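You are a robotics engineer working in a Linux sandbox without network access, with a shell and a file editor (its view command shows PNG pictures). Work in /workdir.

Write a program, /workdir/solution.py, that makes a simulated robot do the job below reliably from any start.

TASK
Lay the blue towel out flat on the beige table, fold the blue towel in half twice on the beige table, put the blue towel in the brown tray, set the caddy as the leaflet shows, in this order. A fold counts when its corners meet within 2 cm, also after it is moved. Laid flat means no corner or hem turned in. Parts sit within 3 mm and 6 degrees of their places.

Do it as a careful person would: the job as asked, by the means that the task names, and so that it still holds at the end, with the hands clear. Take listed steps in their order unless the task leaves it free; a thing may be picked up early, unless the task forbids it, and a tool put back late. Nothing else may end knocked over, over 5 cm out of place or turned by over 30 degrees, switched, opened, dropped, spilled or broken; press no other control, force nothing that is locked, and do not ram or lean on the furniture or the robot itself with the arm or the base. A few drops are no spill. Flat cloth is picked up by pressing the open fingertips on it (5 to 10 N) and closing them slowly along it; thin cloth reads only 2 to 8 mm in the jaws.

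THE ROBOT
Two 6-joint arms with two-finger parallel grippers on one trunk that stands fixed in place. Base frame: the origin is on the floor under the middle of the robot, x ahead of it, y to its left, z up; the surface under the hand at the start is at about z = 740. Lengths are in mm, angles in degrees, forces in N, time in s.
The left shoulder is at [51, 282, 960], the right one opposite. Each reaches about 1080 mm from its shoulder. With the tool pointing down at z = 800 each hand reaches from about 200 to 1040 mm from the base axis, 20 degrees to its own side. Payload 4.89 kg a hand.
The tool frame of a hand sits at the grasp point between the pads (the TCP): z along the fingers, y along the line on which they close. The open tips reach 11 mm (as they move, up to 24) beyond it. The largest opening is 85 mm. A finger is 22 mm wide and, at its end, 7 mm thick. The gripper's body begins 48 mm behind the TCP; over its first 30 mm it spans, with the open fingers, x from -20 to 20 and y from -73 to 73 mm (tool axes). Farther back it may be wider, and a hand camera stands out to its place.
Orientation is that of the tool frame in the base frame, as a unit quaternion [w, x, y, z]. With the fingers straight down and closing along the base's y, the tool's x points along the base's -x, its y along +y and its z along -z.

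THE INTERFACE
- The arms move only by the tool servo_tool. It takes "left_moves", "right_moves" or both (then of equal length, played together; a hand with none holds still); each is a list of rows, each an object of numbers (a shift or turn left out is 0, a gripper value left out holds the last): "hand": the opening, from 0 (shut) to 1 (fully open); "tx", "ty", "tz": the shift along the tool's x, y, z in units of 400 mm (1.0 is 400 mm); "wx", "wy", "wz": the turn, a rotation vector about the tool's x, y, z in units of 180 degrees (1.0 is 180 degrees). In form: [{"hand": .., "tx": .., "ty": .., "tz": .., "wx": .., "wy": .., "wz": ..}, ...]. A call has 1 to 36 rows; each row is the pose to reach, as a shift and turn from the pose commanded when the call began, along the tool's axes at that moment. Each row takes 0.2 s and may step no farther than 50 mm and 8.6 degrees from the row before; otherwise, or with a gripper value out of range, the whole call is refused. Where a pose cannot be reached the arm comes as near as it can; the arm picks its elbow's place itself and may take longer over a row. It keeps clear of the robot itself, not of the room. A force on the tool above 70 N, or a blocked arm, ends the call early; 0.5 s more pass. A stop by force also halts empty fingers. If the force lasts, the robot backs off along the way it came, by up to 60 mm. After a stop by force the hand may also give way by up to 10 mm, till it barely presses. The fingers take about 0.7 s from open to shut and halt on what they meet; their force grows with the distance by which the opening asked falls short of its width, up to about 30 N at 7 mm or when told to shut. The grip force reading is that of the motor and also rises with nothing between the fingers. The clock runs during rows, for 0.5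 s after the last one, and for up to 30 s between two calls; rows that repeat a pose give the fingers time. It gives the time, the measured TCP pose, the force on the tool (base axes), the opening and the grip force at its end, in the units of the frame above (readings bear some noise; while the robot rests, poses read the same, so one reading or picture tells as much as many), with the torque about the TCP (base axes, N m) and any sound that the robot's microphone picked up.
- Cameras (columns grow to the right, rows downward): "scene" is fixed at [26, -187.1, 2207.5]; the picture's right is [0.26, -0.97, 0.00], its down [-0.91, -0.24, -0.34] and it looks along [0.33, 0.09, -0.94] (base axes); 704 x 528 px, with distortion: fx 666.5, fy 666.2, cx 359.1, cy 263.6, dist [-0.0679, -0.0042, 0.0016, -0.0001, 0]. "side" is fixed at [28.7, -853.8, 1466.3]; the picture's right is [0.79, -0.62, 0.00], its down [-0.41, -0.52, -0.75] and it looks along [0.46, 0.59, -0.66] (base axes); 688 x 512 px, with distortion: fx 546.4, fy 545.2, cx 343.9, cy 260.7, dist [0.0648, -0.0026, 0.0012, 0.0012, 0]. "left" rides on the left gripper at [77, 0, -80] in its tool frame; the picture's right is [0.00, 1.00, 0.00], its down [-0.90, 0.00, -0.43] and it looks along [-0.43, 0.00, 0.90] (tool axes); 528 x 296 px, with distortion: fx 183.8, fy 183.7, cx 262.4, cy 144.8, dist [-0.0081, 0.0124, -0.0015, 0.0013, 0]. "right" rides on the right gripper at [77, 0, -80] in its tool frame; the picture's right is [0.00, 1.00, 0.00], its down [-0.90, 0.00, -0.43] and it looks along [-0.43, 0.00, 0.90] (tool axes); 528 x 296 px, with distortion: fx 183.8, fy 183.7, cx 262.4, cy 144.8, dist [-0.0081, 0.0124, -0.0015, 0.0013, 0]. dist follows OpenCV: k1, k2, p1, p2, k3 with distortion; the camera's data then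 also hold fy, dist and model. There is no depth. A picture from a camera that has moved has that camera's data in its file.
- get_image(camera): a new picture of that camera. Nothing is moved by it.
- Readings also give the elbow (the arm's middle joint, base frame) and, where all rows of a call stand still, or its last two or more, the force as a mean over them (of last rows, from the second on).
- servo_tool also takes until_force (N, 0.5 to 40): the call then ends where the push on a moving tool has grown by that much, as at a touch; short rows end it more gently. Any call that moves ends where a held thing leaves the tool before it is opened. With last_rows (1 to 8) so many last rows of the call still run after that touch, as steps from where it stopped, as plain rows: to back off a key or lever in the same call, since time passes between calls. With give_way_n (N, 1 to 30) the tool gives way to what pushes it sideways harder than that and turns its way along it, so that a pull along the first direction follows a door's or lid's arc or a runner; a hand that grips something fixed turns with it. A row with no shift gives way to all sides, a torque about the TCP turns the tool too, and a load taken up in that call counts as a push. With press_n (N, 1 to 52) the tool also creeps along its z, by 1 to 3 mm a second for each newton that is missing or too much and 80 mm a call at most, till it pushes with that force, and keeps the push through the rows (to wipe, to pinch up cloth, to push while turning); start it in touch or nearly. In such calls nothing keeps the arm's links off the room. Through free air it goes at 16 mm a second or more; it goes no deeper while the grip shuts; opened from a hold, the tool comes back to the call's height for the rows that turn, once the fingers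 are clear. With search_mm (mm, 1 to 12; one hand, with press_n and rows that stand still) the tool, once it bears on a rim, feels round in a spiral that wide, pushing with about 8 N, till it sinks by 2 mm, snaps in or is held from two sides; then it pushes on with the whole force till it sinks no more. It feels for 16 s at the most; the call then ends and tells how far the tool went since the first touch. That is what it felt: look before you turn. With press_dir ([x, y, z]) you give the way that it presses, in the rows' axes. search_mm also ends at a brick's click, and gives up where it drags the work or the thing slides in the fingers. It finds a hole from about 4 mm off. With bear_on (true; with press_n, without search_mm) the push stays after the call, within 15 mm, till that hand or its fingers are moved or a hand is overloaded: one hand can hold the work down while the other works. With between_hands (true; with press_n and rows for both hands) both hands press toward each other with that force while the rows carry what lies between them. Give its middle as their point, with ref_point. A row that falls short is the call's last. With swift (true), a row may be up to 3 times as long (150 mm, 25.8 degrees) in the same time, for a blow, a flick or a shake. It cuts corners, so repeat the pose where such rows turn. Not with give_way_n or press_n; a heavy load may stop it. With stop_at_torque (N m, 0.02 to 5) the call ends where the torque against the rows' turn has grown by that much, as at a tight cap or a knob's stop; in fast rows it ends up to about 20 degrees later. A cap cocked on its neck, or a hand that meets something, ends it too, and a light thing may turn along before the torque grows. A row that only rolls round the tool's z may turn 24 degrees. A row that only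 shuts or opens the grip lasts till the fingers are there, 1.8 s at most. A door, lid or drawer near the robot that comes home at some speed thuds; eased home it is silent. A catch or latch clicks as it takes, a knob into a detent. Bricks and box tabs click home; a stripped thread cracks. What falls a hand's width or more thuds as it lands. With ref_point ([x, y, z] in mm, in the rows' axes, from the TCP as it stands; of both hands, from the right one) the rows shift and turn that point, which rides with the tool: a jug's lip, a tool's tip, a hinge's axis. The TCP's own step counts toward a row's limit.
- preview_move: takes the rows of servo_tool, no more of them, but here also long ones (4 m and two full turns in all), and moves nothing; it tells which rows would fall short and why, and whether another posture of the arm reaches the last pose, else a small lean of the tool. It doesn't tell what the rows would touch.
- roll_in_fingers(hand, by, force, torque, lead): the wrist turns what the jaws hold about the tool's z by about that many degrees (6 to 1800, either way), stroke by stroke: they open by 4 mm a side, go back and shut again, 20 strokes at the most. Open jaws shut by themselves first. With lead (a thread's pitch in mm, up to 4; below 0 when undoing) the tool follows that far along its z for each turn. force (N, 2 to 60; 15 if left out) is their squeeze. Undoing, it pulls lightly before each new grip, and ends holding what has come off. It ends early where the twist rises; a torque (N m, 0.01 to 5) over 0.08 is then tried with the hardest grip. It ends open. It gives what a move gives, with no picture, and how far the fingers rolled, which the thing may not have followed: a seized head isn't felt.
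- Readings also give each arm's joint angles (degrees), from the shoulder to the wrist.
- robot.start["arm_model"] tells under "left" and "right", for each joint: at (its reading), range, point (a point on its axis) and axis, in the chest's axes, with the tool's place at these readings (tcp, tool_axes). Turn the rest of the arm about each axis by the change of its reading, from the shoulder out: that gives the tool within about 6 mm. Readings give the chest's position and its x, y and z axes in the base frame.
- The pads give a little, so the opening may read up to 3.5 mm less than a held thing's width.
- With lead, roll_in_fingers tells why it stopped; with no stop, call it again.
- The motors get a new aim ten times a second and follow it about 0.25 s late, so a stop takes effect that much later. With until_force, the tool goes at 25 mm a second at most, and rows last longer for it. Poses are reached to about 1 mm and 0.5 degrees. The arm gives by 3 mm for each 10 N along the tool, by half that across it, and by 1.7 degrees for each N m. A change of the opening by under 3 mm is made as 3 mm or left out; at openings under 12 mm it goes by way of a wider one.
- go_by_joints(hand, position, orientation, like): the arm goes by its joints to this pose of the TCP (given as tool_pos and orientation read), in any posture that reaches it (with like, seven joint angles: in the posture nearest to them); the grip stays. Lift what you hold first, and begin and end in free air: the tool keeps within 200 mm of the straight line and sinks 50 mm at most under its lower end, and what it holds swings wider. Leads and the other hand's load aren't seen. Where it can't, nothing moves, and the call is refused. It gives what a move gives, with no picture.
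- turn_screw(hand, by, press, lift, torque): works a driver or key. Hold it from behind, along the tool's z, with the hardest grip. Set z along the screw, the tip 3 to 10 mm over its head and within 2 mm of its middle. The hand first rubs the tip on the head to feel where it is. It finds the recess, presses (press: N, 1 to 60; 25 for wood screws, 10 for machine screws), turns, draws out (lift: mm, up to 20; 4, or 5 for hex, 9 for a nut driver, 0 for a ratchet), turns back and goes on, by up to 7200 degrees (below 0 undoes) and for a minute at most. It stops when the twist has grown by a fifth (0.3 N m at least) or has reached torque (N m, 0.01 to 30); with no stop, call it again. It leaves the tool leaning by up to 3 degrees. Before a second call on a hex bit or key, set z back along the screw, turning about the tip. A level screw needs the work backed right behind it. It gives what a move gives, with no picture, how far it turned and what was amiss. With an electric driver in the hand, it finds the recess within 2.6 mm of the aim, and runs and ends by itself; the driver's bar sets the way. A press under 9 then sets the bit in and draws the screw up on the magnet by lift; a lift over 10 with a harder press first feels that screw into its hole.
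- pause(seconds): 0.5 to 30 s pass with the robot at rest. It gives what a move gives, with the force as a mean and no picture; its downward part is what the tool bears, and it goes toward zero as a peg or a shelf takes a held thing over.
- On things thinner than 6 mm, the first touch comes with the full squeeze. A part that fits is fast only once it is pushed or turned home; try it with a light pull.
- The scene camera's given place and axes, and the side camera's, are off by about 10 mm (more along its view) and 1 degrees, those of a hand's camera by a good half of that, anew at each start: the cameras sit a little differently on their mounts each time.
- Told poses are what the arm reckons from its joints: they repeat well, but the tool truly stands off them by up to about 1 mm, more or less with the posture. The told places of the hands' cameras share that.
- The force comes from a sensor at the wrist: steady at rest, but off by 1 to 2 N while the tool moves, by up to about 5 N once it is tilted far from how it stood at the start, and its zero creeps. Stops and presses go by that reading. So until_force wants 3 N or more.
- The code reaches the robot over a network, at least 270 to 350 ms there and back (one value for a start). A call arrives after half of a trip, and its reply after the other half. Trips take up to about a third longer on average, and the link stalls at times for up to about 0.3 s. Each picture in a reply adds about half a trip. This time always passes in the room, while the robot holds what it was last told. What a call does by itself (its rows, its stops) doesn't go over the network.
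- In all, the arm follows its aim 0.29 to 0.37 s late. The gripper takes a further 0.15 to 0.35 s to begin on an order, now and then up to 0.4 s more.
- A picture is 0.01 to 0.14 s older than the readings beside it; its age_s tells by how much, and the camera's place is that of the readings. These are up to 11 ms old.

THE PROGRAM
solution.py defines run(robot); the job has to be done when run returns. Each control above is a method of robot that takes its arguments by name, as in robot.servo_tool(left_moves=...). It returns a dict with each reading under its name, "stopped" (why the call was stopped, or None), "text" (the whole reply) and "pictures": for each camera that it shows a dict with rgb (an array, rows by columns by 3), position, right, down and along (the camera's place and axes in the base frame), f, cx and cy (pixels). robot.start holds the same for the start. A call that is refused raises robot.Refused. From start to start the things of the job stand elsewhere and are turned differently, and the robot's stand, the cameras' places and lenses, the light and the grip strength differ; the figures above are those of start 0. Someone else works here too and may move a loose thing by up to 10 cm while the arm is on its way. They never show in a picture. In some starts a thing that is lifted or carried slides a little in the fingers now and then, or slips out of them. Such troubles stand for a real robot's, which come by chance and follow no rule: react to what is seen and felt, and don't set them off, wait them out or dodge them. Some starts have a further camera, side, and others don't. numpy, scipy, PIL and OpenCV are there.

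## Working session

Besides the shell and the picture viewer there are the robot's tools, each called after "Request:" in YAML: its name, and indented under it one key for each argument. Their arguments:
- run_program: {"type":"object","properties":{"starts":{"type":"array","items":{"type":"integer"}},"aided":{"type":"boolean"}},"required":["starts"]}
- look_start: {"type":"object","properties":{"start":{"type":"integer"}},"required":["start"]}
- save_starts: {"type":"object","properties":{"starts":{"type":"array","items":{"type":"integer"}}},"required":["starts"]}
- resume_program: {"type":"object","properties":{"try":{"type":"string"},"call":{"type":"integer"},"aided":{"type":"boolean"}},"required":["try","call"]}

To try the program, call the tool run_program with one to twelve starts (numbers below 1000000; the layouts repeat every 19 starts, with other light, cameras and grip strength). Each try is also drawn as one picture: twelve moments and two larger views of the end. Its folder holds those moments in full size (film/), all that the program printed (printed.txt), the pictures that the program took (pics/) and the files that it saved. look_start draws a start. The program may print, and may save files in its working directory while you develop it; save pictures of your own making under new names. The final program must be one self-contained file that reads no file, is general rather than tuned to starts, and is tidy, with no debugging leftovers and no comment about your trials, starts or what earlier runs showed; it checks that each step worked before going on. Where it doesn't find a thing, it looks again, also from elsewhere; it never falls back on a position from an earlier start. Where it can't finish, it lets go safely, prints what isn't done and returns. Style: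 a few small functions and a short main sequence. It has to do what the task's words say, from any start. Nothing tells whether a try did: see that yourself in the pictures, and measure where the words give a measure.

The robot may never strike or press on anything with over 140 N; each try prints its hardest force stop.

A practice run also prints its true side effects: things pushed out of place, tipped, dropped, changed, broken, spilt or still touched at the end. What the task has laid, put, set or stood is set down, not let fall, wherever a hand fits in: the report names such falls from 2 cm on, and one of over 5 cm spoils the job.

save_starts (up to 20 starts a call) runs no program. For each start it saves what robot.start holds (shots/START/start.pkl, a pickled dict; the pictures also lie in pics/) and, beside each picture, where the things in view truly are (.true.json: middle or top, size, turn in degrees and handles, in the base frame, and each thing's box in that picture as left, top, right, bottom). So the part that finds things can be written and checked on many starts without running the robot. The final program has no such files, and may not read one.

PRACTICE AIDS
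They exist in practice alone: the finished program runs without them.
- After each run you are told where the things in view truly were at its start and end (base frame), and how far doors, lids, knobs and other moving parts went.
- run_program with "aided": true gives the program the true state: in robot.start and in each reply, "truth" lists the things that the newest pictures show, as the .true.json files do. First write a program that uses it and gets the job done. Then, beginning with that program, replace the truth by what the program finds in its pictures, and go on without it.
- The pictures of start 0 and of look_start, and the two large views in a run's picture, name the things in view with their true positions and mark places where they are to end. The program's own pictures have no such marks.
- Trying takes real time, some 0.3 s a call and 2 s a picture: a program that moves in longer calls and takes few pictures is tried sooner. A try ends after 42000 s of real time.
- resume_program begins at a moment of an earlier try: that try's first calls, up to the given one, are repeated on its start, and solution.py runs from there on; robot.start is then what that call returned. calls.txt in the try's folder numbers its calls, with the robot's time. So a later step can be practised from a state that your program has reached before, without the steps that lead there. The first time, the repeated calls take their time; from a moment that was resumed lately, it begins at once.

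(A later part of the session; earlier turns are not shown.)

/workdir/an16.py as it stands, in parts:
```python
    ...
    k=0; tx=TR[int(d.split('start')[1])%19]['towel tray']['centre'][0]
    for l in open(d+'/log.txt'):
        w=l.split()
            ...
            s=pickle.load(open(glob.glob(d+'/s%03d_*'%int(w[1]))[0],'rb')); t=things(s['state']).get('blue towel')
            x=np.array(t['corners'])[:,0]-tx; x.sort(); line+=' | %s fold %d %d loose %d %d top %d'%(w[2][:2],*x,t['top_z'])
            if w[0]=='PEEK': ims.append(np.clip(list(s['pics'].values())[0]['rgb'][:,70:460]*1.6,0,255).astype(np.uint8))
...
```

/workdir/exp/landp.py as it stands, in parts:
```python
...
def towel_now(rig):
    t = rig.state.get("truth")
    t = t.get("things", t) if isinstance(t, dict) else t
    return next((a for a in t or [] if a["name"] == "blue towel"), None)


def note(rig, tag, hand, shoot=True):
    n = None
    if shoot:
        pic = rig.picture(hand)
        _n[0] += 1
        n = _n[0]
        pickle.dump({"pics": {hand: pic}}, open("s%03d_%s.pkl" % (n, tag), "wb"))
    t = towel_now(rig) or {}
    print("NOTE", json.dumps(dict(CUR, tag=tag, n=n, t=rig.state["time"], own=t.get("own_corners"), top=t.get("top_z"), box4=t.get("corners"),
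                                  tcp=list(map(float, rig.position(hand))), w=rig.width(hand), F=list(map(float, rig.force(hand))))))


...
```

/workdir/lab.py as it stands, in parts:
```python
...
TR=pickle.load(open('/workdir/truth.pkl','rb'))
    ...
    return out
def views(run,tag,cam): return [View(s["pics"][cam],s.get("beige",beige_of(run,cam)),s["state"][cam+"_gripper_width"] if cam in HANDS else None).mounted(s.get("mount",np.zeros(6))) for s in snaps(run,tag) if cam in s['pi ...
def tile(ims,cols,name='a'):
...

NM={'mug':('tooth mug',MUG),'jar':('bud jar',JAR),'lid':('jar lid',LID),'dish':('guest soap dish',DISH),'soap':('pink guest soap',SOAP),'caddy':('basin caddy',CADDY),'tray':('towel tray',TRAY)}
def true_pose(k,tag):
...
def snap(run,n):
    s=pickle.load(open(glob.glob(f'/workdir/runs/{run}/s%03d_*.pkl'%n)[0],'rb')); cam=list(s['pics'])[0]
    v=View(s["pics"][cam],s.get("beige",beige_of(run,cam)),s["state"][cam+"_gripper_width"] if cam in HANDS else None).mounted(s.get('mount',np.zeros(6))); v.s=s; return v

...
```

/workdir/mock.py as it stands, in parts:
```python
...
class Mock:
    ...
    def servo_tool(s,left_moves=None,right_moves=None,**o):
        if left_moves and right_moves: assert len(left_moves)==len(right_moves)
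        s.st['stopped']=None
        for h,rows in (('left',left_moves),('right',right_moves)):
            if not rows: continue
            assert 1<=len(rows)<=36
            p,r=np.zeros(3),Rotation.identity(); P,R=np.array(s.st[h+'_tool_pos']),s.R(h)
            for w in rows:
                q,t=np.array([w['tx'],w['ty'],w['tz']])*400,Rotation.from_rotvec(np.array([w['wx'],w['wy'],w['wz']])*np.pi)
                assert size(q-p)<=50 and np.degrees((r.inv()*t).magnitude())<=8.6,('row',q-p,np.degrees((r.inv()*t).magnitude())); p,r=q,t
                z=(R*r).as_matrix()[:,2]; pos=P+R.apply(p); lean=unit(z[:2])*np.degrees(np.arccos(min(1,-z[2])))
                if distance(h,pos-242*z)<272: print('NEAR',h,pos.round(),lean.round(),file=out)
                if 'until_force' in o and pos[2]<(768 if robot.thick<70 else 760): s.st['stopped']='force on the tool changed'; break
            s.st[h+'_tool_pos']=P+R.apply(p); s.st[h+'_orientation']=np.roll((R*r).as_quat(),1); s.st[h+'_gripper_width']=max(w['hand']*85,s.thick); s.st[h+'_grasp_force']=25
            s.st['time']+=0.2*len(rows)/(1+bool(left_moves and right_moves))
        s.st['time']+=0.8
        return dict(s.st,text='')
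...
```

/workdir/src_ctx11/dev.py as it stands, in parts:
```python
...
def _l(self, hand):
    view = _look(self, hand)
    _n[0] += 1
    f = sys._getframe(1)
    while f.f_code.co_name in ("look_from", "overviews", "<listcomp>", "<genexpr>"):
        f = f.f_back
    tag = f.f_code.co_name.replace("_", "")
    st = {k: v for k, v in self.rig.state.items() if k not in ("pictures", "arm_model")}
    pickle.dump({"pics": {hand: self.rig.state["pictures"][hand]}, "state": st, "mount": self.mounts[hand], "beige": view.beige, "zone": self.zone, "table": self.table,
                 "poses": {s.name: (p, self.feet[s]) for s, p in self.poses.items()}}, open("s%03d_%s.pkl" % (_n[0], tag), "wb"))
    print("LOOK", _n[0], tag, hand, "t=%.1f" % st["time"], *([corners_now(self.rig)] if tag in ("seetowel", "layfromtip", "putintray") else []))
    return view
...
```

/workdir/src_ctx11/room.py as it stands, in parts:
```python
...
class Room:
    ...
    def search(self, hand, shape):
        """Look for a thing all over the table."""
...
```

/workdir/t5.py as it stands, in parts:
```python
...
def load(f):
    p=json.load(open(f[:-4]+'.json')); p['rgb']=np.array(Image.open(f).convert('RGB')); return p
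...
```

```bash
cd /workdir; cat > an18.py <<'E'
from lab import *
import sys
def things(st):
    t=st.get('truth'); t=t.get('things',t) if isinstance(t,dict) else t
    return {a['name']:a for a in t or []}
for d in sorted(sum((glob.glob(g) for g in sys.argv[1:]),[])):
    on=False; tr=np.array(TR[int(d.split('start')[1])%19]['towel tray']['centre'][:2])
    for l in open(d+'/log.txt'):
        w=l.split()
        if not w: continue
        if w[0]=='CARRY' and w[1][0]=='(': print(d[5:],l[:30].strip()); on=True; order=None
        if on and w[0] in('pressed','touch'): print('      ',l.strip()[:20],l.strip()[l.find('|'):])
        if on and (w[0]=='PEEK' and w[2] in('shut','hung','over','low','opened') or w[0]=='LOOK' and w[2] in('seetowel','grippacket')):
            s=pickle.load(open(glob.glob(d+'/s%03d_*'%int(w[1]))[0],'rb')); st=s['state']; t=things(st).get('blue towel')
            if not t: continue
            hand=list(s['pics'])[0]; own=np.array(t['own_corners'])
            if order is None: order=np.argsort(own[:,2])
            o=own[:,:2]-tr; x=np.sort(np.array(t['corners'])[:,0]-tr[0])
            print('   %-10s'%w[2],'x',(o[order,0]-o[:,0].mean()).round(),'mean %.0f'%o[:,0].mean(),'y',(o[order,1]-o[:,1].mean()).round(),'z',own[order,2],'top',t['top_z'],'fold %d %d'%tuple(x[:2]),'spread %.0f'%np.linalg.norm(o[:,None]-o,axis=-1).max(),'tcp %.0f z %.0f w %.1f'%(st[hand+'_tool_pos'][0]-tr[0],st[hand+'_tool_pos'][2],st[hand+'_gripper_width']) if hand in('left','right') else '')
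            if w[2]=='seetowel': on=False
E
python3 an18.py 'runs/030_*' | cut -c1-190
```

```text
030_start101 CARRY (0) t=470 ('(533,-290,76
   grippacket x [ 3. -4.  3. -2.] mean -183 y [ 4. -1. -5.  2.] z [743. 748. 761. 762.] top 779.0 fold -187 -174 spread 9 tcp -128 z 899 w 85.1
       touch 2.5 t=478.6 st | r [591.0, -237.2, 765.9] F [-1.1, -0.2, 3.1] w 85.1 g 0.3
   shut       x [ 0. -6.  6. -1.] mean -177 y [ 4.  0. -5.  1.] z [743. 747. 764. 766.] top 808.0 fold -185 -183 spread 13 tcp -126 z 789 w 18.2
   hung       x [-13.  -4.  11.   6.] mean -94 y [-2. -8.  6.  4.] z [879. 891. 905. 919.] top 962.0 fold -171 -150 spread 25 tcp -120 z 944 w 17.6
   over       x [-6.  2.  8. -4.] mean 39 y [-2. -8.  6.  6.] z [763. 782. 802. 815.] top 843.0 fold -107 -84 spread 16 tcp -4 z 820 w 17.3
   low        x [ 2.  0.  4. -6.] mean 16 y [ 0. -7.  4.  2.] z [748. 753. 763. 769.] top 814.0 fold -132 -122 spread 12 tcp -16 z 797 w 16.6
       pressed 769.2 t=500. | r [702.5, -495.0, 792.9] F [0.5, -0.8, 1.9] w 16.6 g 23.0
   opened     x [ 3.  2.  3. -7.] mean 92 y [-0. -7.  6.  2.] z [748. 753. 765. 768.] top 777.0 fold -133 -123 spread 13 tcp 26 z 775 w 85.1
   seetowel   x [ 3.  2.  2. -7.] mean 124 y [-0. -7.  6.  2.] z [748. 753. 766. 768.] top 777.0 fold -100 -93 spread 13 tcp 5 z 990 w 85.1
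030_start103 CARRY (0) t=377 ('(279,-482,74
   grippacket x [ 1.  5. -3. -2.] mean -140 y [ 2. -5. -1.  4.] z [743. 750. 756. 766.] top 773.0 fold -143 -121 spread 11 tcp -83 z 900 w 84.7
       touch 2.1 t=385.3 st | r [338.0, -432.7, 765.6] F [-0.9, 0.6, 2.7] w 85.1 g 1.0
   shut       x [ 3.  4. -5. -1.] mean -131 y [-2. -4.  2.  4.] z [743. 749. 754. 764.] top 804.0 fold -136 -122 spread 10 tcp -78 z 789 w 16.7
   hung       x [-4.  1.  3.  1.] mean -93 y [-1.  5. -5.  2.] z [874. 890. 906. 917.] top 957.0 fold -165 -149 spread 10 tcp -120 z 945 w 16.1
   over       x [-6.  6.  3. -3.] mean 39 y [ 0.  2. -5.  3.] z [750. 776. 796. 808.] top 835.0 fold -103 -101 spread 12 tcp -4 z 820 w 15.2
   low        x [13.  2. -5. -9.] mean 23 y [ 4.  3. -7.  1.] z [755. 758. 765. 772.] top 810.0 fold -132 -120 spread 22 tcp -16 z 799 w 14.7
       pressed 772.9 t=405. | r [402.9, -695.0, 797.8] F [0.1, 0.2, 4.0] w 14.7 g 25.3
   opened     x [13.  1. -4. -9.] mean 95 y [ 4.  3. -5. -1.] z [755. 761. 762. 767.] top 787.0 fold -117 -110 spread 23 tcp 26 z 774 w 85.1
   seetowel   x [12.  1. -4. -9.] mean 126 y [ 4.  3. -6. -2.] z [755. 760. 761. 767.] top 788.0 fold -87 -78 spread 22 tcp 7 z 990 w 85.1
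030_start103 CARRY (0) t=749 ('(283,-485,74
   grippacket x [ 4.  2. -4. -2.] mean -138 y [-0. -4.  0.  4.] z [743. 752. 757. 766.] top 773.0 fold -143 -131 spread 8 tcp -83 z 899 w 85.1
       touch 2.9 t=757.6 st | r [335.2, -428.7, 766.3] F [-0.3, -0.6, 3.2] w 85.1 g 0.7
   shut       x [ 2.  2. -6.  4.] mean -132 y [ 2. -2. -0. -0.] z [743. 748. 754. 761.] top 802.0 fold -139 -135 spread 10 tcp -81 z 789 w 18.0
   hung       x [-12.   1.   5.   7.] mean -92 y [-4.  4. -5.  4.] z [879. 889. 907. 915.] top 957.0 fold -152 -148 spread 21 tcp -120 z 945 w 17.6
   over       x [-3.  2.  2. -2.] mean 43 y [-6.  2. -2.  6.] z [765. 783. 806. 812.] top 835.0 fold -107 -91 spread 11 tcp -5 z 818 w 16.7
   low        x [ 2. -0. -2.  0.] mean 20 y [-2.  2. -5.  6.] z [748. 754. 760. 769.] top 809.0 fold -127 -120 spread 11 tcp -15 z 797 w 16.5
       pressed 769.5 t=778. | r [402.8, -694.9, 793.2] F [0.7, 0.7, 1.6] w 16.5 g 20.4
   opened     x [ 2.  2.  0. -6.] mean 92 y [-3.  4. -2.  2.] z [751. 758. 764. 770.] top 775.0 fold -129 -121 spread 9 tcp 26 z 774 w 85.1
   seetowel   x [ 2.  2.  1. -5.] mean 123 y [-2.  4. -2.  1.] z [750. 757. 763. 769.] top 776.0 fold -97 -94 spread 8 tcp 6 z 989 w 84.7
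030_start103 CARRY (0) t=1254 ('(288,-487,7
   grippacket x [ 0. -2. -0.  2.] mean -132 y [-1. -3. -2.  5.] z [743. 752. 757. 765.] top 775.0 fold -133 -123 spread 9 tcp -74 z 899 w 85.1
       touch 2.4 t=1261.9 s | r [342.9, -435.7, 765.8] F [-0.7, -0.4, 3.2] w 85.1 g 0.3
   shut       x [-1. -3. -1.  6.] mean -128 y [ 5.  1. -2. -4.] z [743. 748. 753. 766.] top 807.0 fold -129 -128 spread 11 tcp -74 z 790 w 20.0
   hung       x [-16.   0.   5.  11.] mean -97 y [-2. -5. -1.  8.] z [880. 892. 900. 920.] top 961.0 fold -163 -154 spread 29 tcp -119 z 944 w 17.2
   over       x [-9.  4.  3.  2.] mean 35 y [-1. -6. -0.  8.] z [758. 777. 787. 812.] top 837.0 fold -107 -92 spread 14 tcp -4 z 819 w 16.7
   low        x [ 1. -1. -1.  0.] mean 14 y [-1. -6. -1.  7.] z [748. 753. 759. 774.] top 815.0 fold -128 -125 spread 13 tcp -15 z 798 w 16.5
       pressed 770.8 t=1281 | r [403.0, -694.8, 794.5] F [0.1, -0.1, 0.5] w 16.5 g 21.0
   opened     x [ 4.  3.  2. -9.] mean 98 y [ 5. -5. -1.  0.] z [748. 756. 762. 768.] top 795.0 fold -125 -125 spread 14 tcp 26 z 774 w 85.1
   seetowel   x [  5.   3.   2. -10.] mean 130 y [ 6. -4. -0. -0.] z [748. 756. 761. 767.] top 796.0 fold -92 -92 spread 16 tcp 6 z 991 w 84.7
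030_start103 CARRY (0) t=1745 ('(270,-477,7
   grippacket x [ 2. -2. -2.  2.] mean -150 y [ 4. -4. -4.  5.] z [743. 748. 754. 767.] top 776.0 fold -151 -135 spread 9 tcp -92 z 899 w 85.1
       touch 2.2 t=1753.1 s | r [329.6, -427.9, 765.7] F [-1.3, -0.3, 3.3] w 85.6 g 0.3
   shut       x [-0. -2. -2.  4.] mean -142 y [ 5.  0. -3. -2.] z [743. 747. 752. 765.] top 807.0 fold -144 -139 spread 9 tcp -86 z 789 w 18.0
   hung       x [-6. -3.  0.  9.] mean -90 y [ 4. -4. -6.  6.] z [876. 886. 896. 917.] top 957.0 fold -166 -157 spread 16 tcp -118 z 944 w 17.2
   over       x [ 1.  3.  1. -5.] mean 45 y [ 6. -5. -3.  3.] z [759. 774. 785. 809.] top 834.0 fold -113 -99 spread 11 tcp -4 z 819 w 16.7
   low        x [ 4. -0.  0. -4.] mean 24 y [ 4. -4. -4.  4.] z [748. 750. 756. 769.] top 810.0 fold -128 -127 spread 9 tcp -15 z 798 w 16.5
       pressed 771.8 t=1773 | r [403.5, -694.6, 795.5] F [0.2, 1.0, 2.6] w 16.5 g 21.9
   opened     x [ 3. -0.  3. -5.] mean 88 y [ 3. -4. -2.  3.] z [750. 754. 759. 768.] top 779.0 fold -130 -129 spread 9 tcp 27 z 772 w 85.1
   seetowel   x [ 4. -0.  3. -6.] mean 119 y [ 4. -4. -2.  2.] z [749. 753. 759. 768.] top 778.0 fold -100 -98 spread 10 tcp 7 z 990 w 85.1
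030_start103 CARRY (0) t=2122 ('(288,-485,7
   grippacket x [ 0.  2. -3.  1.] mean -131 y [ 1. -5. -1.  4.] z [744. 750. 754. 762.] top 776.0 fold -134 -125 spread 9 tcp -76 z 899 w 85.1
       touch 2.4 t=2130.6 s | r [343.7, -432.9, 765.8] F [-0.7, 0.4, 3.0] w 85.6 g 1.1
   shut       x [-4. -2. -5. 10.] mean -128 y [ 3. -2.  3. -3.] z [744. 749. 753. 766.] top 801.0 fold -130 -126 spread 16 tcp -73 z 789 w 20.0
   hung       x [-8.  2. -2.  6.] mean -90 y [-3. -2. -6. 11.] z [878. 889. 904. 923.] top 959.0 fold -169 -151 spread 20 tcp -120 z 945 w 15.6
   over       x [-9.  9. -2.  1.] mean 41 y [-1. -5. -6. 13.] z [749. 776. 792. 819.] top 835.0 fold -111 -102 spread 20 tcp -3 z 819 w 14.7
   low        x [ 7.  5. -7. -5.] mean 24 y [ 2. -4. -6.  9.] z [750. 770. 771. 779.] top 810.0 fold -133 -123 spread 16 tcp -15 z 799 w 14.3
       pressed 773.7 t=2150 | r [403.5, -694.7, 797.4] F [0.4, 0.8, 2.6] w 14.1 g 22.2
   opened     x [-16.  14.   4.  -2.] mean 92 y [ 1.  1. -4.  3.] z [748. 751. 761. 774.] top 785.0 fold -118 -113 spread 31 tcp 26 z 776 w 85.1
   seetowel   x [-16.  15.   4.  -2.] mean 120 y [ 2.  2. -4.  0.] z [748. 750. 759. 770.] top 786.0 fold -88 -83 spread 31 tcp 6 z 990 w 84.7
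030_start103 CARRY (0) t=3111 ('(285,-479,7
   grippacket x [-4. -2. -1.  7.] mean -129 y [ 6. -8. -2.  4.] z [743. 749. 754. 768.] top 776.0 fold -131 -127 spread 14 tcp -72 z 899 w 84.7
       touch 3.0 t=3118.9 s | r [342.2, -429.2, 766.4] F [-1.3, 1.1, 4.2] w 85.1 g 1.3
   shut       x [-6. -4. -2. 10.] mean -124 y [ 2. -4.  4. -2.] z [743. 748. 754. 771.] top 803.0 fold -129 -128 spread 16 tcp -76 z 790 w 17.6
   hung       x [-16.   4.   4.   9.] mean -95 y [-6. -2. -0. 10.] z [870. 882. 901. 917.] top 955.0 fold -165 -148 spread 30 tcp -120 z 943 w 16.7
   over       x [-7.  6.  2. -1.] mean 42 y [-4. -4. -2. 10.] z [750. 775. 796. 811.] top 834.0 fold -107 -100 spread 16 tcp -4 z 820 w 16.5
   low        x [ 7.  1. -6. -3.] mean 23 y [-2. -4. -4. 10.] z [748. 753. 759. 770.] top 808.0 fold -134 -131 spread 15 tcp -15 z 797 w 16.1
       pressed 771.0 t=3139 | r [403.2, -695.3, 794.7] F [0.0, -0.1, 1.7] w 16.1 g 21.8
   opened     x [ 0.  1. -3.  2.] mean 39 y [-1. -4. -3.  9.] z [748. 754. 759. 764.] top 803.0 fold -136 -132 spread 13 tcp 27 z 780 w 85.1
   seetowel   x [-2.  0. -4.  6.] mean 62 y [-2. -4. -3. 10.] z [748. 754. 759. 763.] top 806.0 fold -115 -104 spread 16 tcp 6 z 989 w 85.1
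030_start104 CARRY (0) t=942 ('(297,-483,74
   grippacket x [ 2.  2. -2. -3.] mean -123 y [ 2. -7. -4. 10.] z [746. 753. 759. 766.] top 771.0 fold -125 -109 spread 18 tcp -67 z 899 w 85.2
       touch 2.6 t=950.7 st | r [354.8, -431.2, 766.0] F [-1.5, 1.6, 1.7] w 85.6 g 0.7
   shut       x [-1. -1. -3.  5.] mean -115 y [ 6.  1. -2. -4.] z [747. 752. 761. 779.] top 807.0 fold -118 -110 spread 12 tcp -62 z 790 w 16.8
   hung       x [-2.  0.  1.  1.] mean -90 y [ 1.  1. -3.  2.] z [893. 905. 914. 926.] top 958.0 fold -159 -155 spread 5 tcp -122 z 944 w 15.6
   over       x [ 6.  2. -0. -7.] mean 41 y [-1.  0. -2.  3.] z [781. 796. 806. 818.] top 834.0 fold -105 -102 spread 14 tcp -5 z 819 w 15.1
   low        x [ 4.  0. -1. -4.] mean 23 y [ 1. -1. -2.  3.] z [768. 774. 781. 786.] top 815.0 fold -118 -110 spread 8 tcp -16 z 800 w 14.8
       pressed 773.6 t=971. | r [402.3, -697.4, 798.6] F [0.5, 1.4, 4.2] w 14.8 g 30.5
   opened     x [ 2.  2.  2. -6.] mean 84 y [ 2.  1. -2. -2.] z [750. 756. 762. 769.] top 785.0 fold -121 -110 spread 10 tcp 25 z 776 w 85.2
   seetowel   x [ 2.  2.  2. -6.] mean 118 y [ 2.  1. -2. -2.] z [750. 756. 762. 768.] top 783.0 fold -89 -79 spread 10 tcp 4 z 990 w 85.2
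030_start107 CARRY (0) t=367 ('(587,-333,76
   grippacket x [ 1.  0. -1.  0.] mean -181 y [ 5. -5. -3.  4.] z [743. 748. 754. 763.] top 777.0 fold -182 -171 spread 10 tcp -123 z 899 w 85.3
       touch 2.5 t=375.9 st | r [641.8, -280.5, 765.9] F [-0.8, 0.4, 3.1] w 85.3 g 0.5
   shut       x [-2. -0. -0.  2.] mean -176 y [ 6. -2. -4. -0.] z [743. 746. 751. 764.] top 805.0 fold -180 -177 spread 9 tcp -125 z 788 w 18.4
   hung       x [-15.   1.   4.  10.] mean -99 y [-2. -2. -2.  6.] z [879. 889. 901. 920.] top 963.0 fold -175 -151 spread 27 tcp -121 z 945 w 18.0
   over       x [-8.  6.  4. -2.] mean 38 y [-3. -3. -1.  7.] z [761. 778. 792. 813.] top 840.0 fold -115 -93 spread 13 tcp -5 z 820 w 17.3
   low        x [ 2. -0.  0. -2.] mean 16 y [-1. -3. -2.  5.] z [748. 753. 760. 771.] top 813.0 fold -136 -118 spread 8 tcp -16 z 797 w 16.9
       pressed 771.9 t=396. | r [752.0, -544.8, 795.6] F [1.3, -0.4, 2.0] w 16.9 g 16.2
   opened     x [ 4.  3.  3. -9.] mean 102 y [ 5. -2. -1. -1.] z [748. 753. 760. 767.] top 790.0 fold -129 -120 spread 14 tcp 25 z 775 w 85.3
   seetowel   x [ 4.  3.  3. -9.] mean 132 y [ 5. -2. -1. -1.] z [748. 753. 759. 767.] top 792.0 fold -98 -90 spread 14 tcp 5 z 990 w 85.3
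030_start108 CARRY (0) t=1016 ('(531,-284,7
   grippacket x [ 0.  0.  5. -6.] mean -187 y [ 1. -5. -5.  8.] z [743. 749. 760. 764.] top 776.0 fold -187 -168 spread 17 tcp -134 z 900 w 85.2
       touch 3.6 t=1024.6 s | r [587.2, -231.3, 767.0] F [-0.5, -0.6, 3.7] w 85.2 g 0.1
   shut       x [-3. -2.  6. -1.] mean -180 y [ 7.  2. -8. -1.] z [743. 746. 763. 772.] top 804.0 fold -181 -169 spread 17 tcp -129 z 790 w 16.1
   hung       x [-8. -3.  9.  2.] mean -89 y [-3. -2.  6. -1.] z [889. 891. 913. 925.] top 959.0 fold -167 -154 spread 19 tcp -120 z 946 w 15.6
   over       x [-0.  4.  6. -8.] mean 42 y [-2. -2.  4. -0.] z [773. 777. 803. 814.] top 832.0 fold -108 -106 spread 15 tcp -4 z 820 w 15.1
   low        x [-0.  4.  2. -6.] mean 22 y [-1. -0.  3. -1.] z [750. 754. 769. 778.] top 811.0 fold -131 -110 spread 9 tcp -15 z 799 w 14.9
       pressed 773.8 t=1045 | r [703.2, -497.0, 798.9] F [0.9, -0.6, 4.5] w 14.9 g 33.2
   opened     x [-0.  6.  2. -7.] mean 61 y [ 0.  2.  2. -4.] z [748. 753. 762. 766.] top 801.0 fold -133 -112 spread 14 tcp 26 z 787 w 84.7
   seetowel   x [ 1.  7.  2. -9.] mean 90 y [ 0.  2.  2. -4.] z [748. 754. 764. 765.] top 787.0 fold -130 -112 spread 17 tcp 4 z 990 w 84.7
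030_start109 CARRY (0) t=569 ('(287,-503,74
   grippacket x [ 4. -1.  1. -3.] mean -130 y [ 4. -2. -6.  4.] z [743. 747. 752. 764.] top 778.0 fold -129 -128 spread 11 tcp -72 z 900 w 85.2
       touch 2.4 t=577.0 st | r [340.6, -443.9, 765.8] F [-0.6, 0.5, 3.0] w 85.2 g 0.4
   shut       x [ 1. -3.  0.  1.] mean -127 y [ 5. -2. -5.  1.] z [743. 746. 751. 768.] top 808.0 fold -137 -130 spread 10 tcp -77 z 789 w 18.5
   hung       x [-10.  -4.   2.  12.] mean -98 y [-2. -3. -1.  6.] z [878. 884. 894. 918.] top 960.0 fold -162 -144 spread 23 tcp -120 z 944 w 17.6
   over       x [-6. -0.  4.  2.] mean 40 y [-4. -4.  1.  7.] z [762. 772. 787. 814.] top 838.0 fold -115 -89 spread 14 tcp -4 z 820 w 17.2
   low        x [-0.  3.  1. -3.] mean 21 y [-2. -2. -0.  4.] z [748. 752. 758. 771.] top 811.0 fold -135 -127 spread 9 tcp -17 z 796 w 16.8
       pressed 765.4 t=597. | r [401.6, -694.7, 789.1] F [-0.2, 0.0, 2.3] w 16.4 g 18.0
   opened     x [-0.  3.  4. -6.] mean 91 y [-2. -3.  2.  2.] z [748. 753. 759. 768.] top 776.0 fold -138 -132 spread 10 tcp 25 z 773 w 85.2
   seetowel   x [ 0.  3.  4. -7.] mean 123 y [-2. -2.  3.  2.] z [748. 753. 759. 769.] top 777.0 fold -106 -101 spread 11 tcp 5 z 990 w 85.2
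030_start110 CARRY (0) t=565 ('(266,-341,75
   grippacket x [-1.  1. -5.  5.] mean -197 y [-0. -3. -3.  7.] z [744. 751. 757. 773.] top 774.0 fold -202 -179 spread 14 tcp -141 z 900 w 85.1
       touch 2.4 t=573.4 st | r [328.6, -282.9, 765.8] F [-1.1, -0.8, 3.4] w 85.1 g 0.7
   shut       x [-5. -3. -2. 10.] mean -189 y [ 3.  1. -0. -3.] z [745. 750. 756. 765.] top 803.0 fold -194 -181 spread 16 tcp -137 z 789 w 16.5
   hung       x [-14.   2.   4.   8.] mean -92 y [-6. -2. -0.  8.] z [873. 888. 901. 917.] top 956.0 fold -163 -149 spread 26 tcp -120 z 945 w 15.6
   over       x [-5.  5.  4. -4.] mean 46 y [-2. -4. -2.  6.] z [751. 777. 799. 816.] top 834.0 fold -105 -99 spread 13 tcp -5 z 820 w 15.2
   low        x [ 9.  1. -4. -7.] mean 27 y [ 4. -5. -4.  5.] z [748. 756. 762. 773.] top 807.0 fold -136 -124 spread 16 tcp -16 z 797 w 14.3
       pressed 771.9 t=595. | r [452.4, -546.1, 795.6] F [-0.3, -0.8, 1.7] w 14.3 g 27.4
   opened     x [ 6.  2. -2. -7.] mean 63 y [ 4. -4. -3.  2.] z [750. 756. 761. 766.] top 794.0 fold -136 -124 spread 13 tcp 25 z 770 w 85.1
   seetowel   x [ 6.  2. -2. -6.] mean 100 y [ 5. -3. -3.  2.] z [750. 755. 761. 766.] top 794.0 fold -101 -100 spread 12 tcp 5 z 990 w 85.1
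030_start111 CARRY (0) t=371 ('(301,-328,76
   grippacket x [ 0.  0. -0. -0.] mean -166 y [ 2. -4. -4.  7.] z [743. 751. 762. 763.] top 777.0 fold -167 -155 spread 11 tcp -109 z 899 w 85.2
       touch 2.4 t=380.0 st | r [358.0, -283.0, 765.8] F [-0.4, -0.7, 4.4] w 85.2 g 1.0
   shut       x [-1. -0.  1.  1.] mean -158 y [ 5.  1. -6.  1.] z [743. 748. 757. 765.] top 806.0 fold -165 -157 spread 11 tcp -108 z 790 w 17.2
   hung       x [-16.  -1.  10.   7.] mean -96 y [-6. -0.  2.  4.] z [879. 889. 905. 919.] top 962.0 fold -166 -161 spread 27 tcp -120 z 945 w 16.4
   over       x [-10.   4.  10.  -3.] mean 39 y [-8. -2.  3.  7.] z [760. 778. 801. 813.] top 836.0 fold -113 -93 spread 23 tcp -5 z 820 w 16.0
   low        x [ 0. -1.  0.  1.] mean 18 y [-6. -1. -1.  9.] z [748. 756. 763. 773.] top 811.0 fold -138 -126 spread 15 tcp -16 z 797 w 15.6
       pressed 768.8 t=400. | r [452.4, -544.8, 792.5] F [1.1, -0.7, 1.4] w 15.6 g 29.0
   opened     x [ 1.  1.  3. -6.] mean 82 y [-6.  2.  4.  0.] z [748. 757. 764. 767.] top 782.0 fold -141 -128 spread 9 tcp 26 z 775 w 85.2
   seetowel   x [ 2.  2.  3. -6.] mean 113 y [-5.  2.  4. -0.] z [748. 757. 766. 768.] top 777.0 fold -109 -104 spread 10 tcp 7 z 990 w 85.2
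030_start112 CARRY (0) t=704 ('(578,-229,76
   grippacket x [-5. -4.  9.  0.] mean -190 y [ 3. -1. -7.  5.] z [744. 752. 759. 765.] top 779.0 fold -194 -174 spread 17 tcp -134 z 901 w 85.3
       touch 3.4 t=712.5 st | r [633.0, -179.6, 766.8] F [0.1, -0.2, 3.5] w 85.3 g 0.2
   shut       x [-7. -6.  8.  4.] mean -181 y [ 6.  1. -5. -3.] z [745. 749. 751. 772.] top 808.0 fold -187 -180 spread 19 tcp -133 z 789 w 19.9
   hung       x [-5. -0.  3.  3.] mean -88 y [-6. -6.  4.  6.] z [887. 894. 899. 927.] top 962.0 fold -166 -156 spread 14 tcp -122 z 945 w 18.5
   over       x [  3.   4.   3. -10.] mean 46 y [-8. -5.  7.  7.] z [775. 783. 792. 819.] top 835.0 fold -112 -88 spread 20 tcp -5 z 819 w 16.4
   low        x [-1.  0.  0.  1.] mean 20 y [-11.  -7.   6.  12.] z [748. 757. 760. 783.] top 813.0 fold -135 -121 spread 23 tcp -17 z 798 w 15.5
       pressed 770.9 t=733. | r [752.3, -445.8, 795.5] F [1.3, -0.1, 2.9] w 15.5 g 21.8
   opened     x [ 1.  3.  4. -7.] mean 58 y [-8. -3.  9.  3.] z [750. 757. 760. 776.] top 802.0 fold -136 -122 spread 17 tcp 24 z 778 w 85.3
   seetowel   x [  2.   3.   4. -10.] mean 95 y [-7. -3.  9.  1.] z [750. 757. 760. 773.] top 800.0 fold -111 -99 spread 16 tcp 4 z 990 w 85.3
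030_start113 CARRY (0) t=827 ('(306,-137,75
   grippacket x [ 2.  2. -4.  0.] mean -158 y [ 3. -6.  0.  2.] z [743. 748. 758. 769.] top 774.0 fold -169 -155 spread 9 tcp -102 z 900 w 85.3
       touch 2.8 t=836.0 st | r [360.5, -77.2, 766.2] F [0.2, -0.5, 3.1] w 85.3 g 0.2
   shut       x [-2. -1. -5.  7.] mean -152 y [ 2. -2.  2. -2.] z [743. 748. 753. 764.] top 804.0 fold -174 -157 spread 12 tcp -108 z 789 w 16.9
   hung       x [-7. -3.  2.  8.] mean -93 y [-3.  2. -5.  5.] z [873. 874. 893. 907.] top 954.0 fold -159 -149 spread 17 tcp -120 z 943 w 15.8
   over       x [-2.  0.  2. -0.] mean 44 y [-4.  2. -4.  8.] z [760. 763. 792. 807.] top 833.0 fold -100 -96 spread 12 tcp -4 z 820 w 15.5
   low        x [ 1.  6. -3. -5.] mean 25 y [-4.  2. -5.  6.] z [748. 751. 759. 765.] top 807.0 fold -131 -126 spread 12 tcp -15 z 797 w 15.1
       pressed 768.3 t=857. | r [452.1, -344.4, 792.0] F [0.1, 0.2, 0.7] w 15.1 g 28.4
   opened     x [ 0.  6. -2. -4.] mean 88 y [-2.  3. -4.  2.] z [748. 753. 764. 773.] top 785.0 fold -134 -124 spread 11 tcp 27 z 774 w 85.3
   seetowel   x [ 1.  6. -2. -6.] mean 120 y [-2.  4. -4.  2.] z [748. 752. 763. 774.] top 785.0 fold -103 -93 spread 12 tcp 6 z 990 w 85.3
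030_start96 CARRY (0) t=491 ('(603,-238,75
   grippacket x [ 0.  2. -4.  1.] mean -161 y [ 7. -8. -6.  6.] z [745. 751. 758. 767.] top 771.0 fold -165 -149 spread 15 tcp -103 z 900 w 85.1
       touch 2.9 t=499.6 st | r [664.6, -178.5, 766.3] F [-1.3, -0.7, 2.2] w 85.1 g 0.3
   shut       x [-2.  2. -6.  6.] mean -158 y [ 9. -2. -2. -4.] z [746. 749. 757. 774.] top 802.0 fold -163 -150 spread 16 tcp -102 z 787 w 16.5
   hung       x [-10.  -0.   2.   9.] mean -91 y [-4.  0. -4.  8.] z [893. 897. 906. 931.] top 960.0 fold -166 -149 spread 23 tcp -120 z 947 w 15.6
   over       x [-8.  6.  5. -4.] mean 45 y [-6.  0. -3.  9.] z [771. 785. 794. 824.] top 831.0 fold -107 -99 spread 16 tcp -4 z 819 w 15.2
   low        x [-0.  4.  3. -6.] mean 30 y [-4.  1. -2.  5.] z [769. 774. 782. 793.] top 814.0 fold -110 -109 spread 11 tcp -12 z 801 w 14.7
       pressed 775.6 t=519. | r [755.5, -445.0, 800.7] F [1.0, 0.1, 4.5] w 14.3 g 24.6
   opened     x [-4.  3.  4. -3.] mean 56 y [-2.  1. -2.  3.] z [752. 757. 763. 776.] top 802.0 fold -113 -110 spread 9 tcp 27 z 774 w 85.1
   seetowel   x [-3.  3.  4. -5.] mean 95 y [-2.  2. -2.  0.] z [749. 753. 759. 768.] top 803.0 fold -84 -80 spread 9 tcp 6 z 989 w 84.7
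030_start96 CARRY (0) t=1052 ('(596,-230,7
   grippacket x [ 2.  4. -6. -2.] mean -174 y [ 3. -8. -4. 10.] z [744. 752. 758. 766.] top 772.0 fold -180 -153 spread 19 tcp -118 z 900 w 85.1
       touch 2.8 t=1059.9 s | r [650.3, -179.4, 766.2] F [0.0, 0.1, 3.3] w 85.1 g 0.6
   shut       x [ 0.  4. -6.  2.] mean -166 y [ 2. -2. -0.  2.] z [743. 748. 754. 767.] top 802.0 fold -173 -158 spread 11 tcp -114 z 789 w 17.6
   hung       x [-8.  0.  2.  6.] mean -88 y [-1.  6. -8.  3.] z [880. 887. 904. 923.] top 958.0 fold -154 -146 spread 14 tcp -120 z 945 w 16.7
   over       x [ 3.  3.  1. -6.] mean 47 y [-2.  3. -6.  5.] z [769. 779. 799. 818.] top 834.0 fold -105 -86 spread 13 tcp -4 z 819 w 16.5
   low        x [ 5.  2.  0. -7.] mean 30 y [-0.  4. -6.  3.] z [756. 766. 776. 787.] top 813.0 fold -109 -87 spread 12 tcp -14 z 801 w 16.5
       pressed 776.2 t=1080 | r [754.2, -444.5, 801.6] F [1.9, 0.5, 5.6] w 16.5 g 25.2
   opened     x [ 1.  3.  1. -6.] mean 73 y [ 1.  7. -5. -2.] z [749. 754. 760. 770.] top 803.0 fold -111 -90 spread 13 tcp 27 z 783 w 85.1
   seetowel   x [ 2.  4.  1. -8.] mean 106 y [ 1.  7. -5. -3.] z [749. 755. 760. 767.] top 796.0 fold -109 -89 spread 16 tcp 6 z 989 w 85.1
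030_start99 CARRY (0) t=1458 ('(341,548,75
   grippacket x [ 2.  4. -4. -2.] mean -174 y [-4.  6.  4. -4.] z [743. 747. 755. 761.] top 780.0 fold -177 -163 spread 12 tcp -118 z 899 w 85.3
       touch 2.8 t=1466.1 s | l [402.9, 488.6, 766.2] F [-0.4, 0.9, 3.1] w 85.3 g 0.2
   shut       x [-0.  2. -4.  2.] mean -170 y [-8.  1.  7.  1.] z [743. 745. 757. 769.] top 808.0 fold -174 -163 spread 15 tcp -115 z 790 w 17.3
   hung       x [-12.  -1.   9.   5.] mean -98 y [ 2. -1.  2. -3.] z [890. 893. 906. 921.] top 960.0 fold -157 -153 spread 21 tcp -123 z 944 w 16.3
   over       x [-8.  6.  8. -6.] mean 38 y [ 3. -2.  2. -3.] z [772. 783. 801. 813.] top 836.0 fold -108 -104 spread 15 tcp -6 z 819 w 16.0
   low        x [-3.  4.  4. -6.] mean 24 y [ 4. -2.  0. -2.] z [762. 769. 782. 788.] top 814.0 fold -111 -110 spread 10 tcp -16 z 800 w 15.6
       pressed 774.4 t=1487 | l [501.6, -68.0, 799.4] F [1.5, 1.9, 4.3] w 15.6 g 22.0
   opened     x [-2.  4.  4. -6.] mean 68 y [ 0. -4.  2.  0.] z [748. 752. 759. 765.] top 793.0 fold -115 -111 spread 12 tcp 24 z 780 w 85.3
   seetowel   x [-1.  5.  3. -6.] mean 106 y [ 0. -4.  2.  0.] z [748. 752. 759. 765.] top 794.0 fold -89 -81 spread 12 tcp 4 z 990 w 85.3
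```

```bash
cd /workdir; cat > an19.py <<'E'
from lab import *
import sys,re
def things(st):
    t=st.get('truth'); t=t.get('things',t) if isinstance(t,dict) else t
    return {a['name']:a for a in t or []}
R=[]
for d in sorted(sum((glob.glob(g) for g in sys.argv[1:]),[])):
    on=False; k=0
    for l in open(d+'/log.txt'):
        w=l.split()
        if not w: continue
        if w[0]=='ROUND': k=0
        if w[0]=='CARRY' and w[1][0]=='(': name=re.search(r'\(.*?\)',l)[0].replace(' ',''); on=True; order=None; ws={}; sp={}; k+=1; sh={}
        if on and (w[0]=='PEEK' and w[2] in('shut','hung','over','low','opened') or w[0]=='LOOK' and w[2] in('seetowel','grippacket')):
            s=pickle.load(open(glob.glob(d+'/s%03d_*'%int(w[1]))[0],'rb')); st=s['state']; t=things(st).get('blue towel')
            if not t: continue
            hand=list(s['pics'])[0]; own=np.array(t['own_corners'])
            if order is None: order=np.argsort(own[:,2])
            o=own[:,:2]; ws[w[2]]=st.get(hand+'_gripper_width',0); sp[w[2]]=np.linalg.norm(o[:,None]-o,axis=-1).max(); sh[w[2]]=(o[order,0]-o[order[1:],0].mean()).round(); sh[w[2]+'z']=own[order,2]
            if w[2]=='seetowel':
                on=False
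                R.append((ws.get('low',0),'%s#%d %-11s w shut %.1f hung %.1f over %.1f low %.1f drop %.1f | spread %2.0f -> low %2.0f -> %2.0f | low %s z %s | end %s'%(d[5:8]+d[14:],k,name,*[ws.get(q,0) for q in('shut','hung','over','low')],ws.get('shut',0)-ws.get('low',0),sp.get('grippacket',0),sp.get('low',0),sp['seetowel'],sh.get('low'),sh.get('lowz'),sh['seetowel'])))
for _,l in sorted(R): print(l)
E
python3 an19.py 'runs/029_*' 'runs/030_*' | cut -c1-200
```

```text
02976#4 (35,0,0)    w shut 14.8 hung 14.5 over 13.2 low 11.2 drop 3.6 | spread 17 -> low 60 -> 94 | low [-42. -21.  17.   3.] z [749. 748. 754. 779.] | end [-68. -48.  24.  23.]
030103#1 (0)         w shut 20.0 hung 15.6 over 14.7 low 14.3 drop 5.7 | spread  9 -> low 16 -> 31 | low [ 9.  7. -5. -3.] z [750. 770. 771. 779.] | end [-22.   9.  -2.  -8.]
030110#1 (0)         w shut 16.5 hung 15.6 over 15.2 low 14.3 drop 2.2 | spread 14 -> low 16 -> 12 | low [12.  4. -1. -4.] z [748. 756. 762. 773.] | end [ 7.  4.  0. -5.]
02978#1 (35,0,0)    w shut 16.0 hung 15.2 over 14.8 low 14.4 drop 1.6 | spread 12 -> low 39 -> 38 | low [-37.   0.   2.  -2.] z [747. 752. 758. 778.] | end [-34.  -1.   4.  -2.]
02987#1 (50,0,0)    w shut 16.3 hung 16.0 over 15.2 low 14.4 drop 1.9 | spread 11 -> low 21 -> 18 | low [-17.   4.  -1.  -3.] z [748. 761. 767. 771.] | end [-12.   6.   0.  -6.]
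030103#1 (0)         w shut 16.7 hung 16.1 over 15.2 low 14.7 drop 2.0 | spread 11 -> low 22 -> 22 | low [17.  6. -1. -5.] z [755. 758. 765. 772.] | end [16.  5.  0. -5.]
03096#1 (0)         w shut 16.5 hung 15.6 over 15.2 low 14.7 drop 1.8 | spread 15 -> low 11 ->  9 | low [-0.  4.  3. -6.] z [769. 774. 782. 793.] | end [-4.  2.  3. -6.]
030104#1 (0)         w shut 16.8 hung 15.6 over 15.1 low 14.8 drop 2.0 | spread 18 -> low  8 -> 10 | low [ 6.  2.  1. -2.] z [768. 774. 781. 786.] | end [ 3.  2.  3. -6.]
030108#1 (0)         w shut 16.1 hung 15.6 over 15.1 low 14.9 drop 1.2 | spread 17 -> low  9 -> 17 | low [-1.  3.  2. -6.] z [750. 754. 769. 778.] | end [ 1.  7.  2. -9.]
030113#1 (0)         w shut 16.9 hung 15.8 over 15.5 low 15.1 drop 1.8 | spread  9 -> low 12 -> 12 | low [ 2.  7. -2. -4.] z [748. 751. 759. 765.] | end [ 2.  7. -1. -5.]
02987#1 (35,15,0)   w shut 17.3 hung 16.3 over 16.0 low 15.2 drop 2.1 | spread 19 -> low 27 -> 13 | low [-3. -2. -1.  4.] z [749. 755. 760. 787.] | end [-4. -1.  6. -6.]
030112#1 (0)         w shut 19.9 hung 18.5 over 16.4 low 15.5 drop 4.4 | spread 17 -> low 23 -> 16 | low [-1. -0. -0.  1.] z [748. 757. 760. 783.] | end [ 3.  4.  5. -9.]
02981#1 (35,15,0)   w shut 17.2 hung 16.4 over 16.0 low 15.6 drop 1.6 | spread 17 -> low 10 -> 13 | low [-4.  3.  0. -3.] z [759. 757. 771. 782.] | end [-6.  5.  1. -7.]
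02986#1 (35,15,0)   w shut 17.3 hung 16.7 over 16.0 low 15.6 drop 1.7 | spread 13 -> low 12 -> 10 | low [ 8.  4. -3. -1.] z [752. 757. 763. 771.] | end [ 6.  3. -3.  1.]
030111#1 (0)         w shut 17.2 hung 16.4 over 16.0 low 15.6 drop 1.6 | spread 11 -> low 15 -> 10 | low [ 0. -1.  0.  1.] z [748. 756. 763. 773.] | end [ 2.  2.  3. -6.]
03099#1 (0)         w shut 17.3 hung 16.3 over 16.0 low 15.6 drop 1.7 | spread 12 -> low 10 -> 12 | low [-4.  3.  3. -7.] z [762. 769. 782. 788.] | end [-2.  4.  2. -7.]
02980#1 (0,25,30)   w shut 16.4 hung 16.0 over 16.0 low 16.0 drop 0.4 | spread  9 -> low 22 -> 11 | low [-2.  0. -5.  4.] z [751. 756. 762. 776.] | end [-1.  5.  1. -6.]
030103#1 (0)         w shut 17.6 hung 16.7 over 16.5 low 16.1 drop 1.5 | spread 14 -> low 15 -> 16 | low [10.  4. -3. -0.] z [748. 753. 759. 770.] | end [-3. -0. -4.  5.]
02977#1 (0,25,30)   w shut 17.2 hung 16.3 over 16.3 low 16.3 drop 0.9 | spread 22 -> low 11 -> 17 | low [-6. -1.  2. -2.] z [755. 757. 771. 786.] | end [ 2.  6.  3. -8.]
02988#1 (0,25,30)   w shut 16.6 hung 16.3 over 16.3 low 16.3 drop 0.3 | spread 21 -> low  8 -> 18 | low [-6.  0.  2. -3.] z [759. 763. 769. 782.] | end [-2.  4.  4. -9.]
030103#1 (0)         w shut 18.0 hung 17.2 over 16.7 low 16.5 drop 1.5 | spread  9 -> low  9 -> 10 | low [ 6.  1.  2. -3.] z [748. 750. 756. 769.] | end [ 5.  1.  4. -5.]
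030103#1 (0)         w shut 18.0 hung 17.6 over 16.7 low 16.5 drop 1.5 | spread  8 -> low 11 ->  8 | low [ 3.  0. -2.  1.] z [748. 754. 760. 769.] | end [ 3.  3.  2. -4.]
030103#1 (0)         w shut 20.0 hung 17.2 over 16.7 low 16.5 drop 3.5 | spread  9 -> low 13 -> 16 | low [ 2. -0. -0.  1.] z [748. 753. 759. 774.] | end [ 7.  5.  4. -8.]
03096#1 (0)         w shut 17.6 hung 16.7 over 16.5 low 16.5 drop 1.1 | spread 19 -> low 12 -> 16 | low [ 7.  4.  2. -5.] z [756. 766. 776. 787.] | end [ 3.  5.  2. -7.]
030101#1 (0)         w shut 18.2 hung 17.6 over 17.3 low 16.6 drop 1.6 | spread  9 -> low 12 -> 13 | low [ 2.  1.  5. -6.] z [748. 753. 763. 769.] | end [ 4.  3.  3. -6.]
02979#1 (20,30,0)   w shut 18.0 hung 17.2 over 16.8 low 16.8 drop 1.2 | spread 14 -> low 20 -> 11 | low [ 3. -5. -1.  6.] z [748. 752. 755. 781.] | end [ 4. -3.  4. -1.]
02980#1 (0,25,30)   w shut 17.2 hung 16.8 over 16.8 low 16.8 drop 0.4 | spread 14 -> low 25 -> 56 | low [-15.   2.  -8.   7.] z [749. 748. 757. 770.] | end [-54.   1.  -3.   1.]
02994#1 (20,30,0)   w shut 18.5 hung 17.2 over 17.2 low 16.8 drop 1.7 | spread 16 -> low  8 -> 11 | low [-1.  2.  3. -4.] z [748. 753. 763. 781.] | end [-2.  2.  5. -6.]
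030109#1 (0)         w shut 18.5 hung 17.6 over 17.2 low 16.8 drop 1.7 | spread 11 -> low  9 -> 11 | low [-0.  3.  1. -3.] z [748. 752. 758. 771.] | end [ 0.  3.  4. -7.]
030107#1 (0)         w shut 18.4 hung 18.0 over 17.3 low 16.9 drop 1.5 | spread 10 -> low  8 -> 14 | low [ 2.  0.  1. -1.] z [748. 753. 760. 771.] | end [ 5.  4.  4. -8.]
02976#1 (35,15,20)  w shut 18.8 hung 18.5 over 17.5 low 17.2 drop 1.6 | spread  9 -> low 18 -> 12 | low [ 2. -2. -1.  3.] z [748. 753. 759. 774.] | end [ 2.  1.  4. -6.]
02983#1 (35,15,0)   w shut 18.5 hung 17.6 over 17.6 low 17.2 drop 1.3 | spread 16 -> low 23 -> 17 | low [-9. -2.  2. -1.] z [762. 763. 767. 784.] | end [-8. -0.  6. -5.]
02987#2 (35,15,20)  w shut 17.9 hung 17.9 over 17.6 low 17.3 drop 0.6 | spread 13 -> low 13 -> 12 | low [-2. -3.  2.  2.] z [755. 764. 766. 775.] | end [-1. -1.  4. -2.]
02983#2 (20,30,0)   w shut 17.9 hung 17.9 over 17.6 low 17.6 drop 0.3 | spread 17 -> low 23 -> 46 | low [-9. -4.  2.  2.] z [752. 760. 761. 781.] | end [-24. -15.  -7.  21.]
02987#2 (0,25,30)   w shut 17.9 hung 17.9 over 17.9 low 17.6 drop 0.3 | spread 18 -> low  8 -> 63 | low [-0. -1.  3. -1.] z [748. 756. 768. 779.] | end [-19. -27.  -8.  35.]
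02988#2 (0,25,0)    w shut 17.6 hung 17.6 over 17.6 low 17.6 drop 0.0 | spread 18 -> low  9 -> 73 | low [-6. -4.  2.  1.] z [760. 762. 768. 781.] | end [-35. -28.  -9.  38.]
02977#2 (20,30,0)   w shut 17.9 hung 17.9 over 17.9 low 17.7 drop 0.2 | spread 17 -> low 11 -> 16 | low [-5. -3. -2.  6.] z [748. 753. 759. 776.] | end [ 3.  6.  2. -9.]
02976#2 (0,25,0)    w shut 19.2 hung 19.2 over 19.2 low 18.8 drop 0.4 | spread 12 -> low 19 -> 10 | low [-2. -6.  2.  3.] z [748. 759. 762. 774.] | end [ 0. -2.  5. -3.]
02979#2 (35,15,0)   w shut 19.2 hung 19.2 over 18.8 low 18.8 drop 0.4 | spread 11 -> low 16 -> 23 | low [-2. -6.  1.  6.] z [749. 766. 764. 783.] | end [-3. -9. -2. 12.]
02994#3 (50,0,0)    w shut 20.1 hung 20.1 over 19.1 low 18.8 drop 1.3 | spread 14 -> low 12 -> 18 | low [-8. -4.  4. -1.] z [748. 752. 762. 780.] | end [  5.   6.   6. -12.]
02994#5 (35,15,0)   w shut 20.8 hung 20.8 over 20.1 low 18.8 drop 2.0 | spread 15 -> low 19 -> 14 | low [-11.  -7.   2.   6.] z [749. 754. 761. 779.] | end [ 2.  3.  5. -9.]
02977#0 (35,15,20)  w shut 19.1 hung 19.1 over 18.9 low 18.9 drop 0.2 | spread 16 -> low 17 -> 16 | low [-10.  -6.  -0.   7.] z [751. 755. 764. 773.] | end [-11.  -5.   0.   5.]
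02994#2 (35,0,0)    w shut 20.1 hung 19.5 over 19.1 low 19.1 drop 1.0 | spread 11 -> low  9 -> 14 | low [-5. -3.  4. -2.] z [748. 753. 758. 775.] | end [ 2.  3.  5. -9.]
02994#4 (35,15,20)  w shut 20.1 hung 20.1 over 19.5 low 19.1 drop 1.0 | spread 18 -> low 14 -> 15 | low [-8. -4.  5. -2.] z [748. 754. 763. 781.] | end [-1.  3.  6. -9.]
02979#3 (50,0,0)    w shut 23.2 hung 22.8 over 21.2 low 19.2 drop 4.0 | spread 23 -> low 24 -> 19 | low [ 1. -7. 11. -3.] z [748. 753. 755. 780.] | end [-1. -8. 11. -3.]
02981#0 (35,0,0)    w shut 20.0 hung 20.0 over 19.6 low 19.6 drop 0.4 | spread 13 -> low 12 -> 10 | low [-8. -2.  1.  2.] z [748. 748. 756. 770.] | end [-5.  1.  2. -3.]
02986#0 (0,25,30)   w shut 19.9 hung 19.9 over 19.9 low 19.6 drop 0.3 | spread 10 -> low 13 -> 15 | low [-2. -0. -1.  2.] z [749. 754. 761. 764.] | end [-5. -1. -3.  5.]
02979#5 (35,15,20)  w shut 25.2 hung 24.8 over 22.0 low 20.0 drop 5.2 | spread 20 -> low 42 -> 46 | low [-22.   5. -24.  18.] z [747. 748. 750. 762.] | end [-26.   6. -26.  19.]
02994#6 (0,25,30)   w shut 20.1 hung 20.1 over 20.1 low 20.1 drop 0.0 | spread 14 -> low 16 -> 15 | low [-12.  -5.   1.   3.] z [753. 757. 762. 784.] | end [-2.  2.  6. -9.]
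02979#4 (35,0,0)    w shut 21.2 hung 21.2 over 21.2 low 20.4 drop 0.8 | spread 19 -> low 27 -> 20 | low [-12. -11.   2.   9.] z [748. 760. 752. 774.] | end [-11. -11.   5.   6.]
02994#7 (0,25,0)    w shut 21.4 hung 20.8 over 20.8 low 20.8 drop 0.6 | spread 15 -> low 12 -> 16 | low [-9. -3.  3.  0.] z [750. 757. 762. 783.] | end [  0.   3.   6. -10.]
02976#3 (35,15,0)   w shut 22.0 hung 21.5 over 21.2 low 21.2 drop 0.8 | spread 10 -> low  9 -> 17 | low [-5. -2.  4. -2.] z [752. 766. 770. 778.] | end [-7. -7.  1.  6.]
02994#8 (20,30,0)   w shut 24.1 hung 23.8 over 23.1 low 22.1 drop 2.0 | spread 16 -> low 21 -> 10 | low [-11.  -6.   0.   5.] z [754. 760. 764. 781.] | end [-5.  0.  5. -5.]
02994#9 (35,0,0)    w shut 24.4 hung 24.1 over 23.8 low 22.8 drop 1.6 | spread 10 -> low 12 -> 13 | low [-8. -4.  4.  0.] z [748. 759. 764. 779.] | end [-2.  2.  6. -7.]
```

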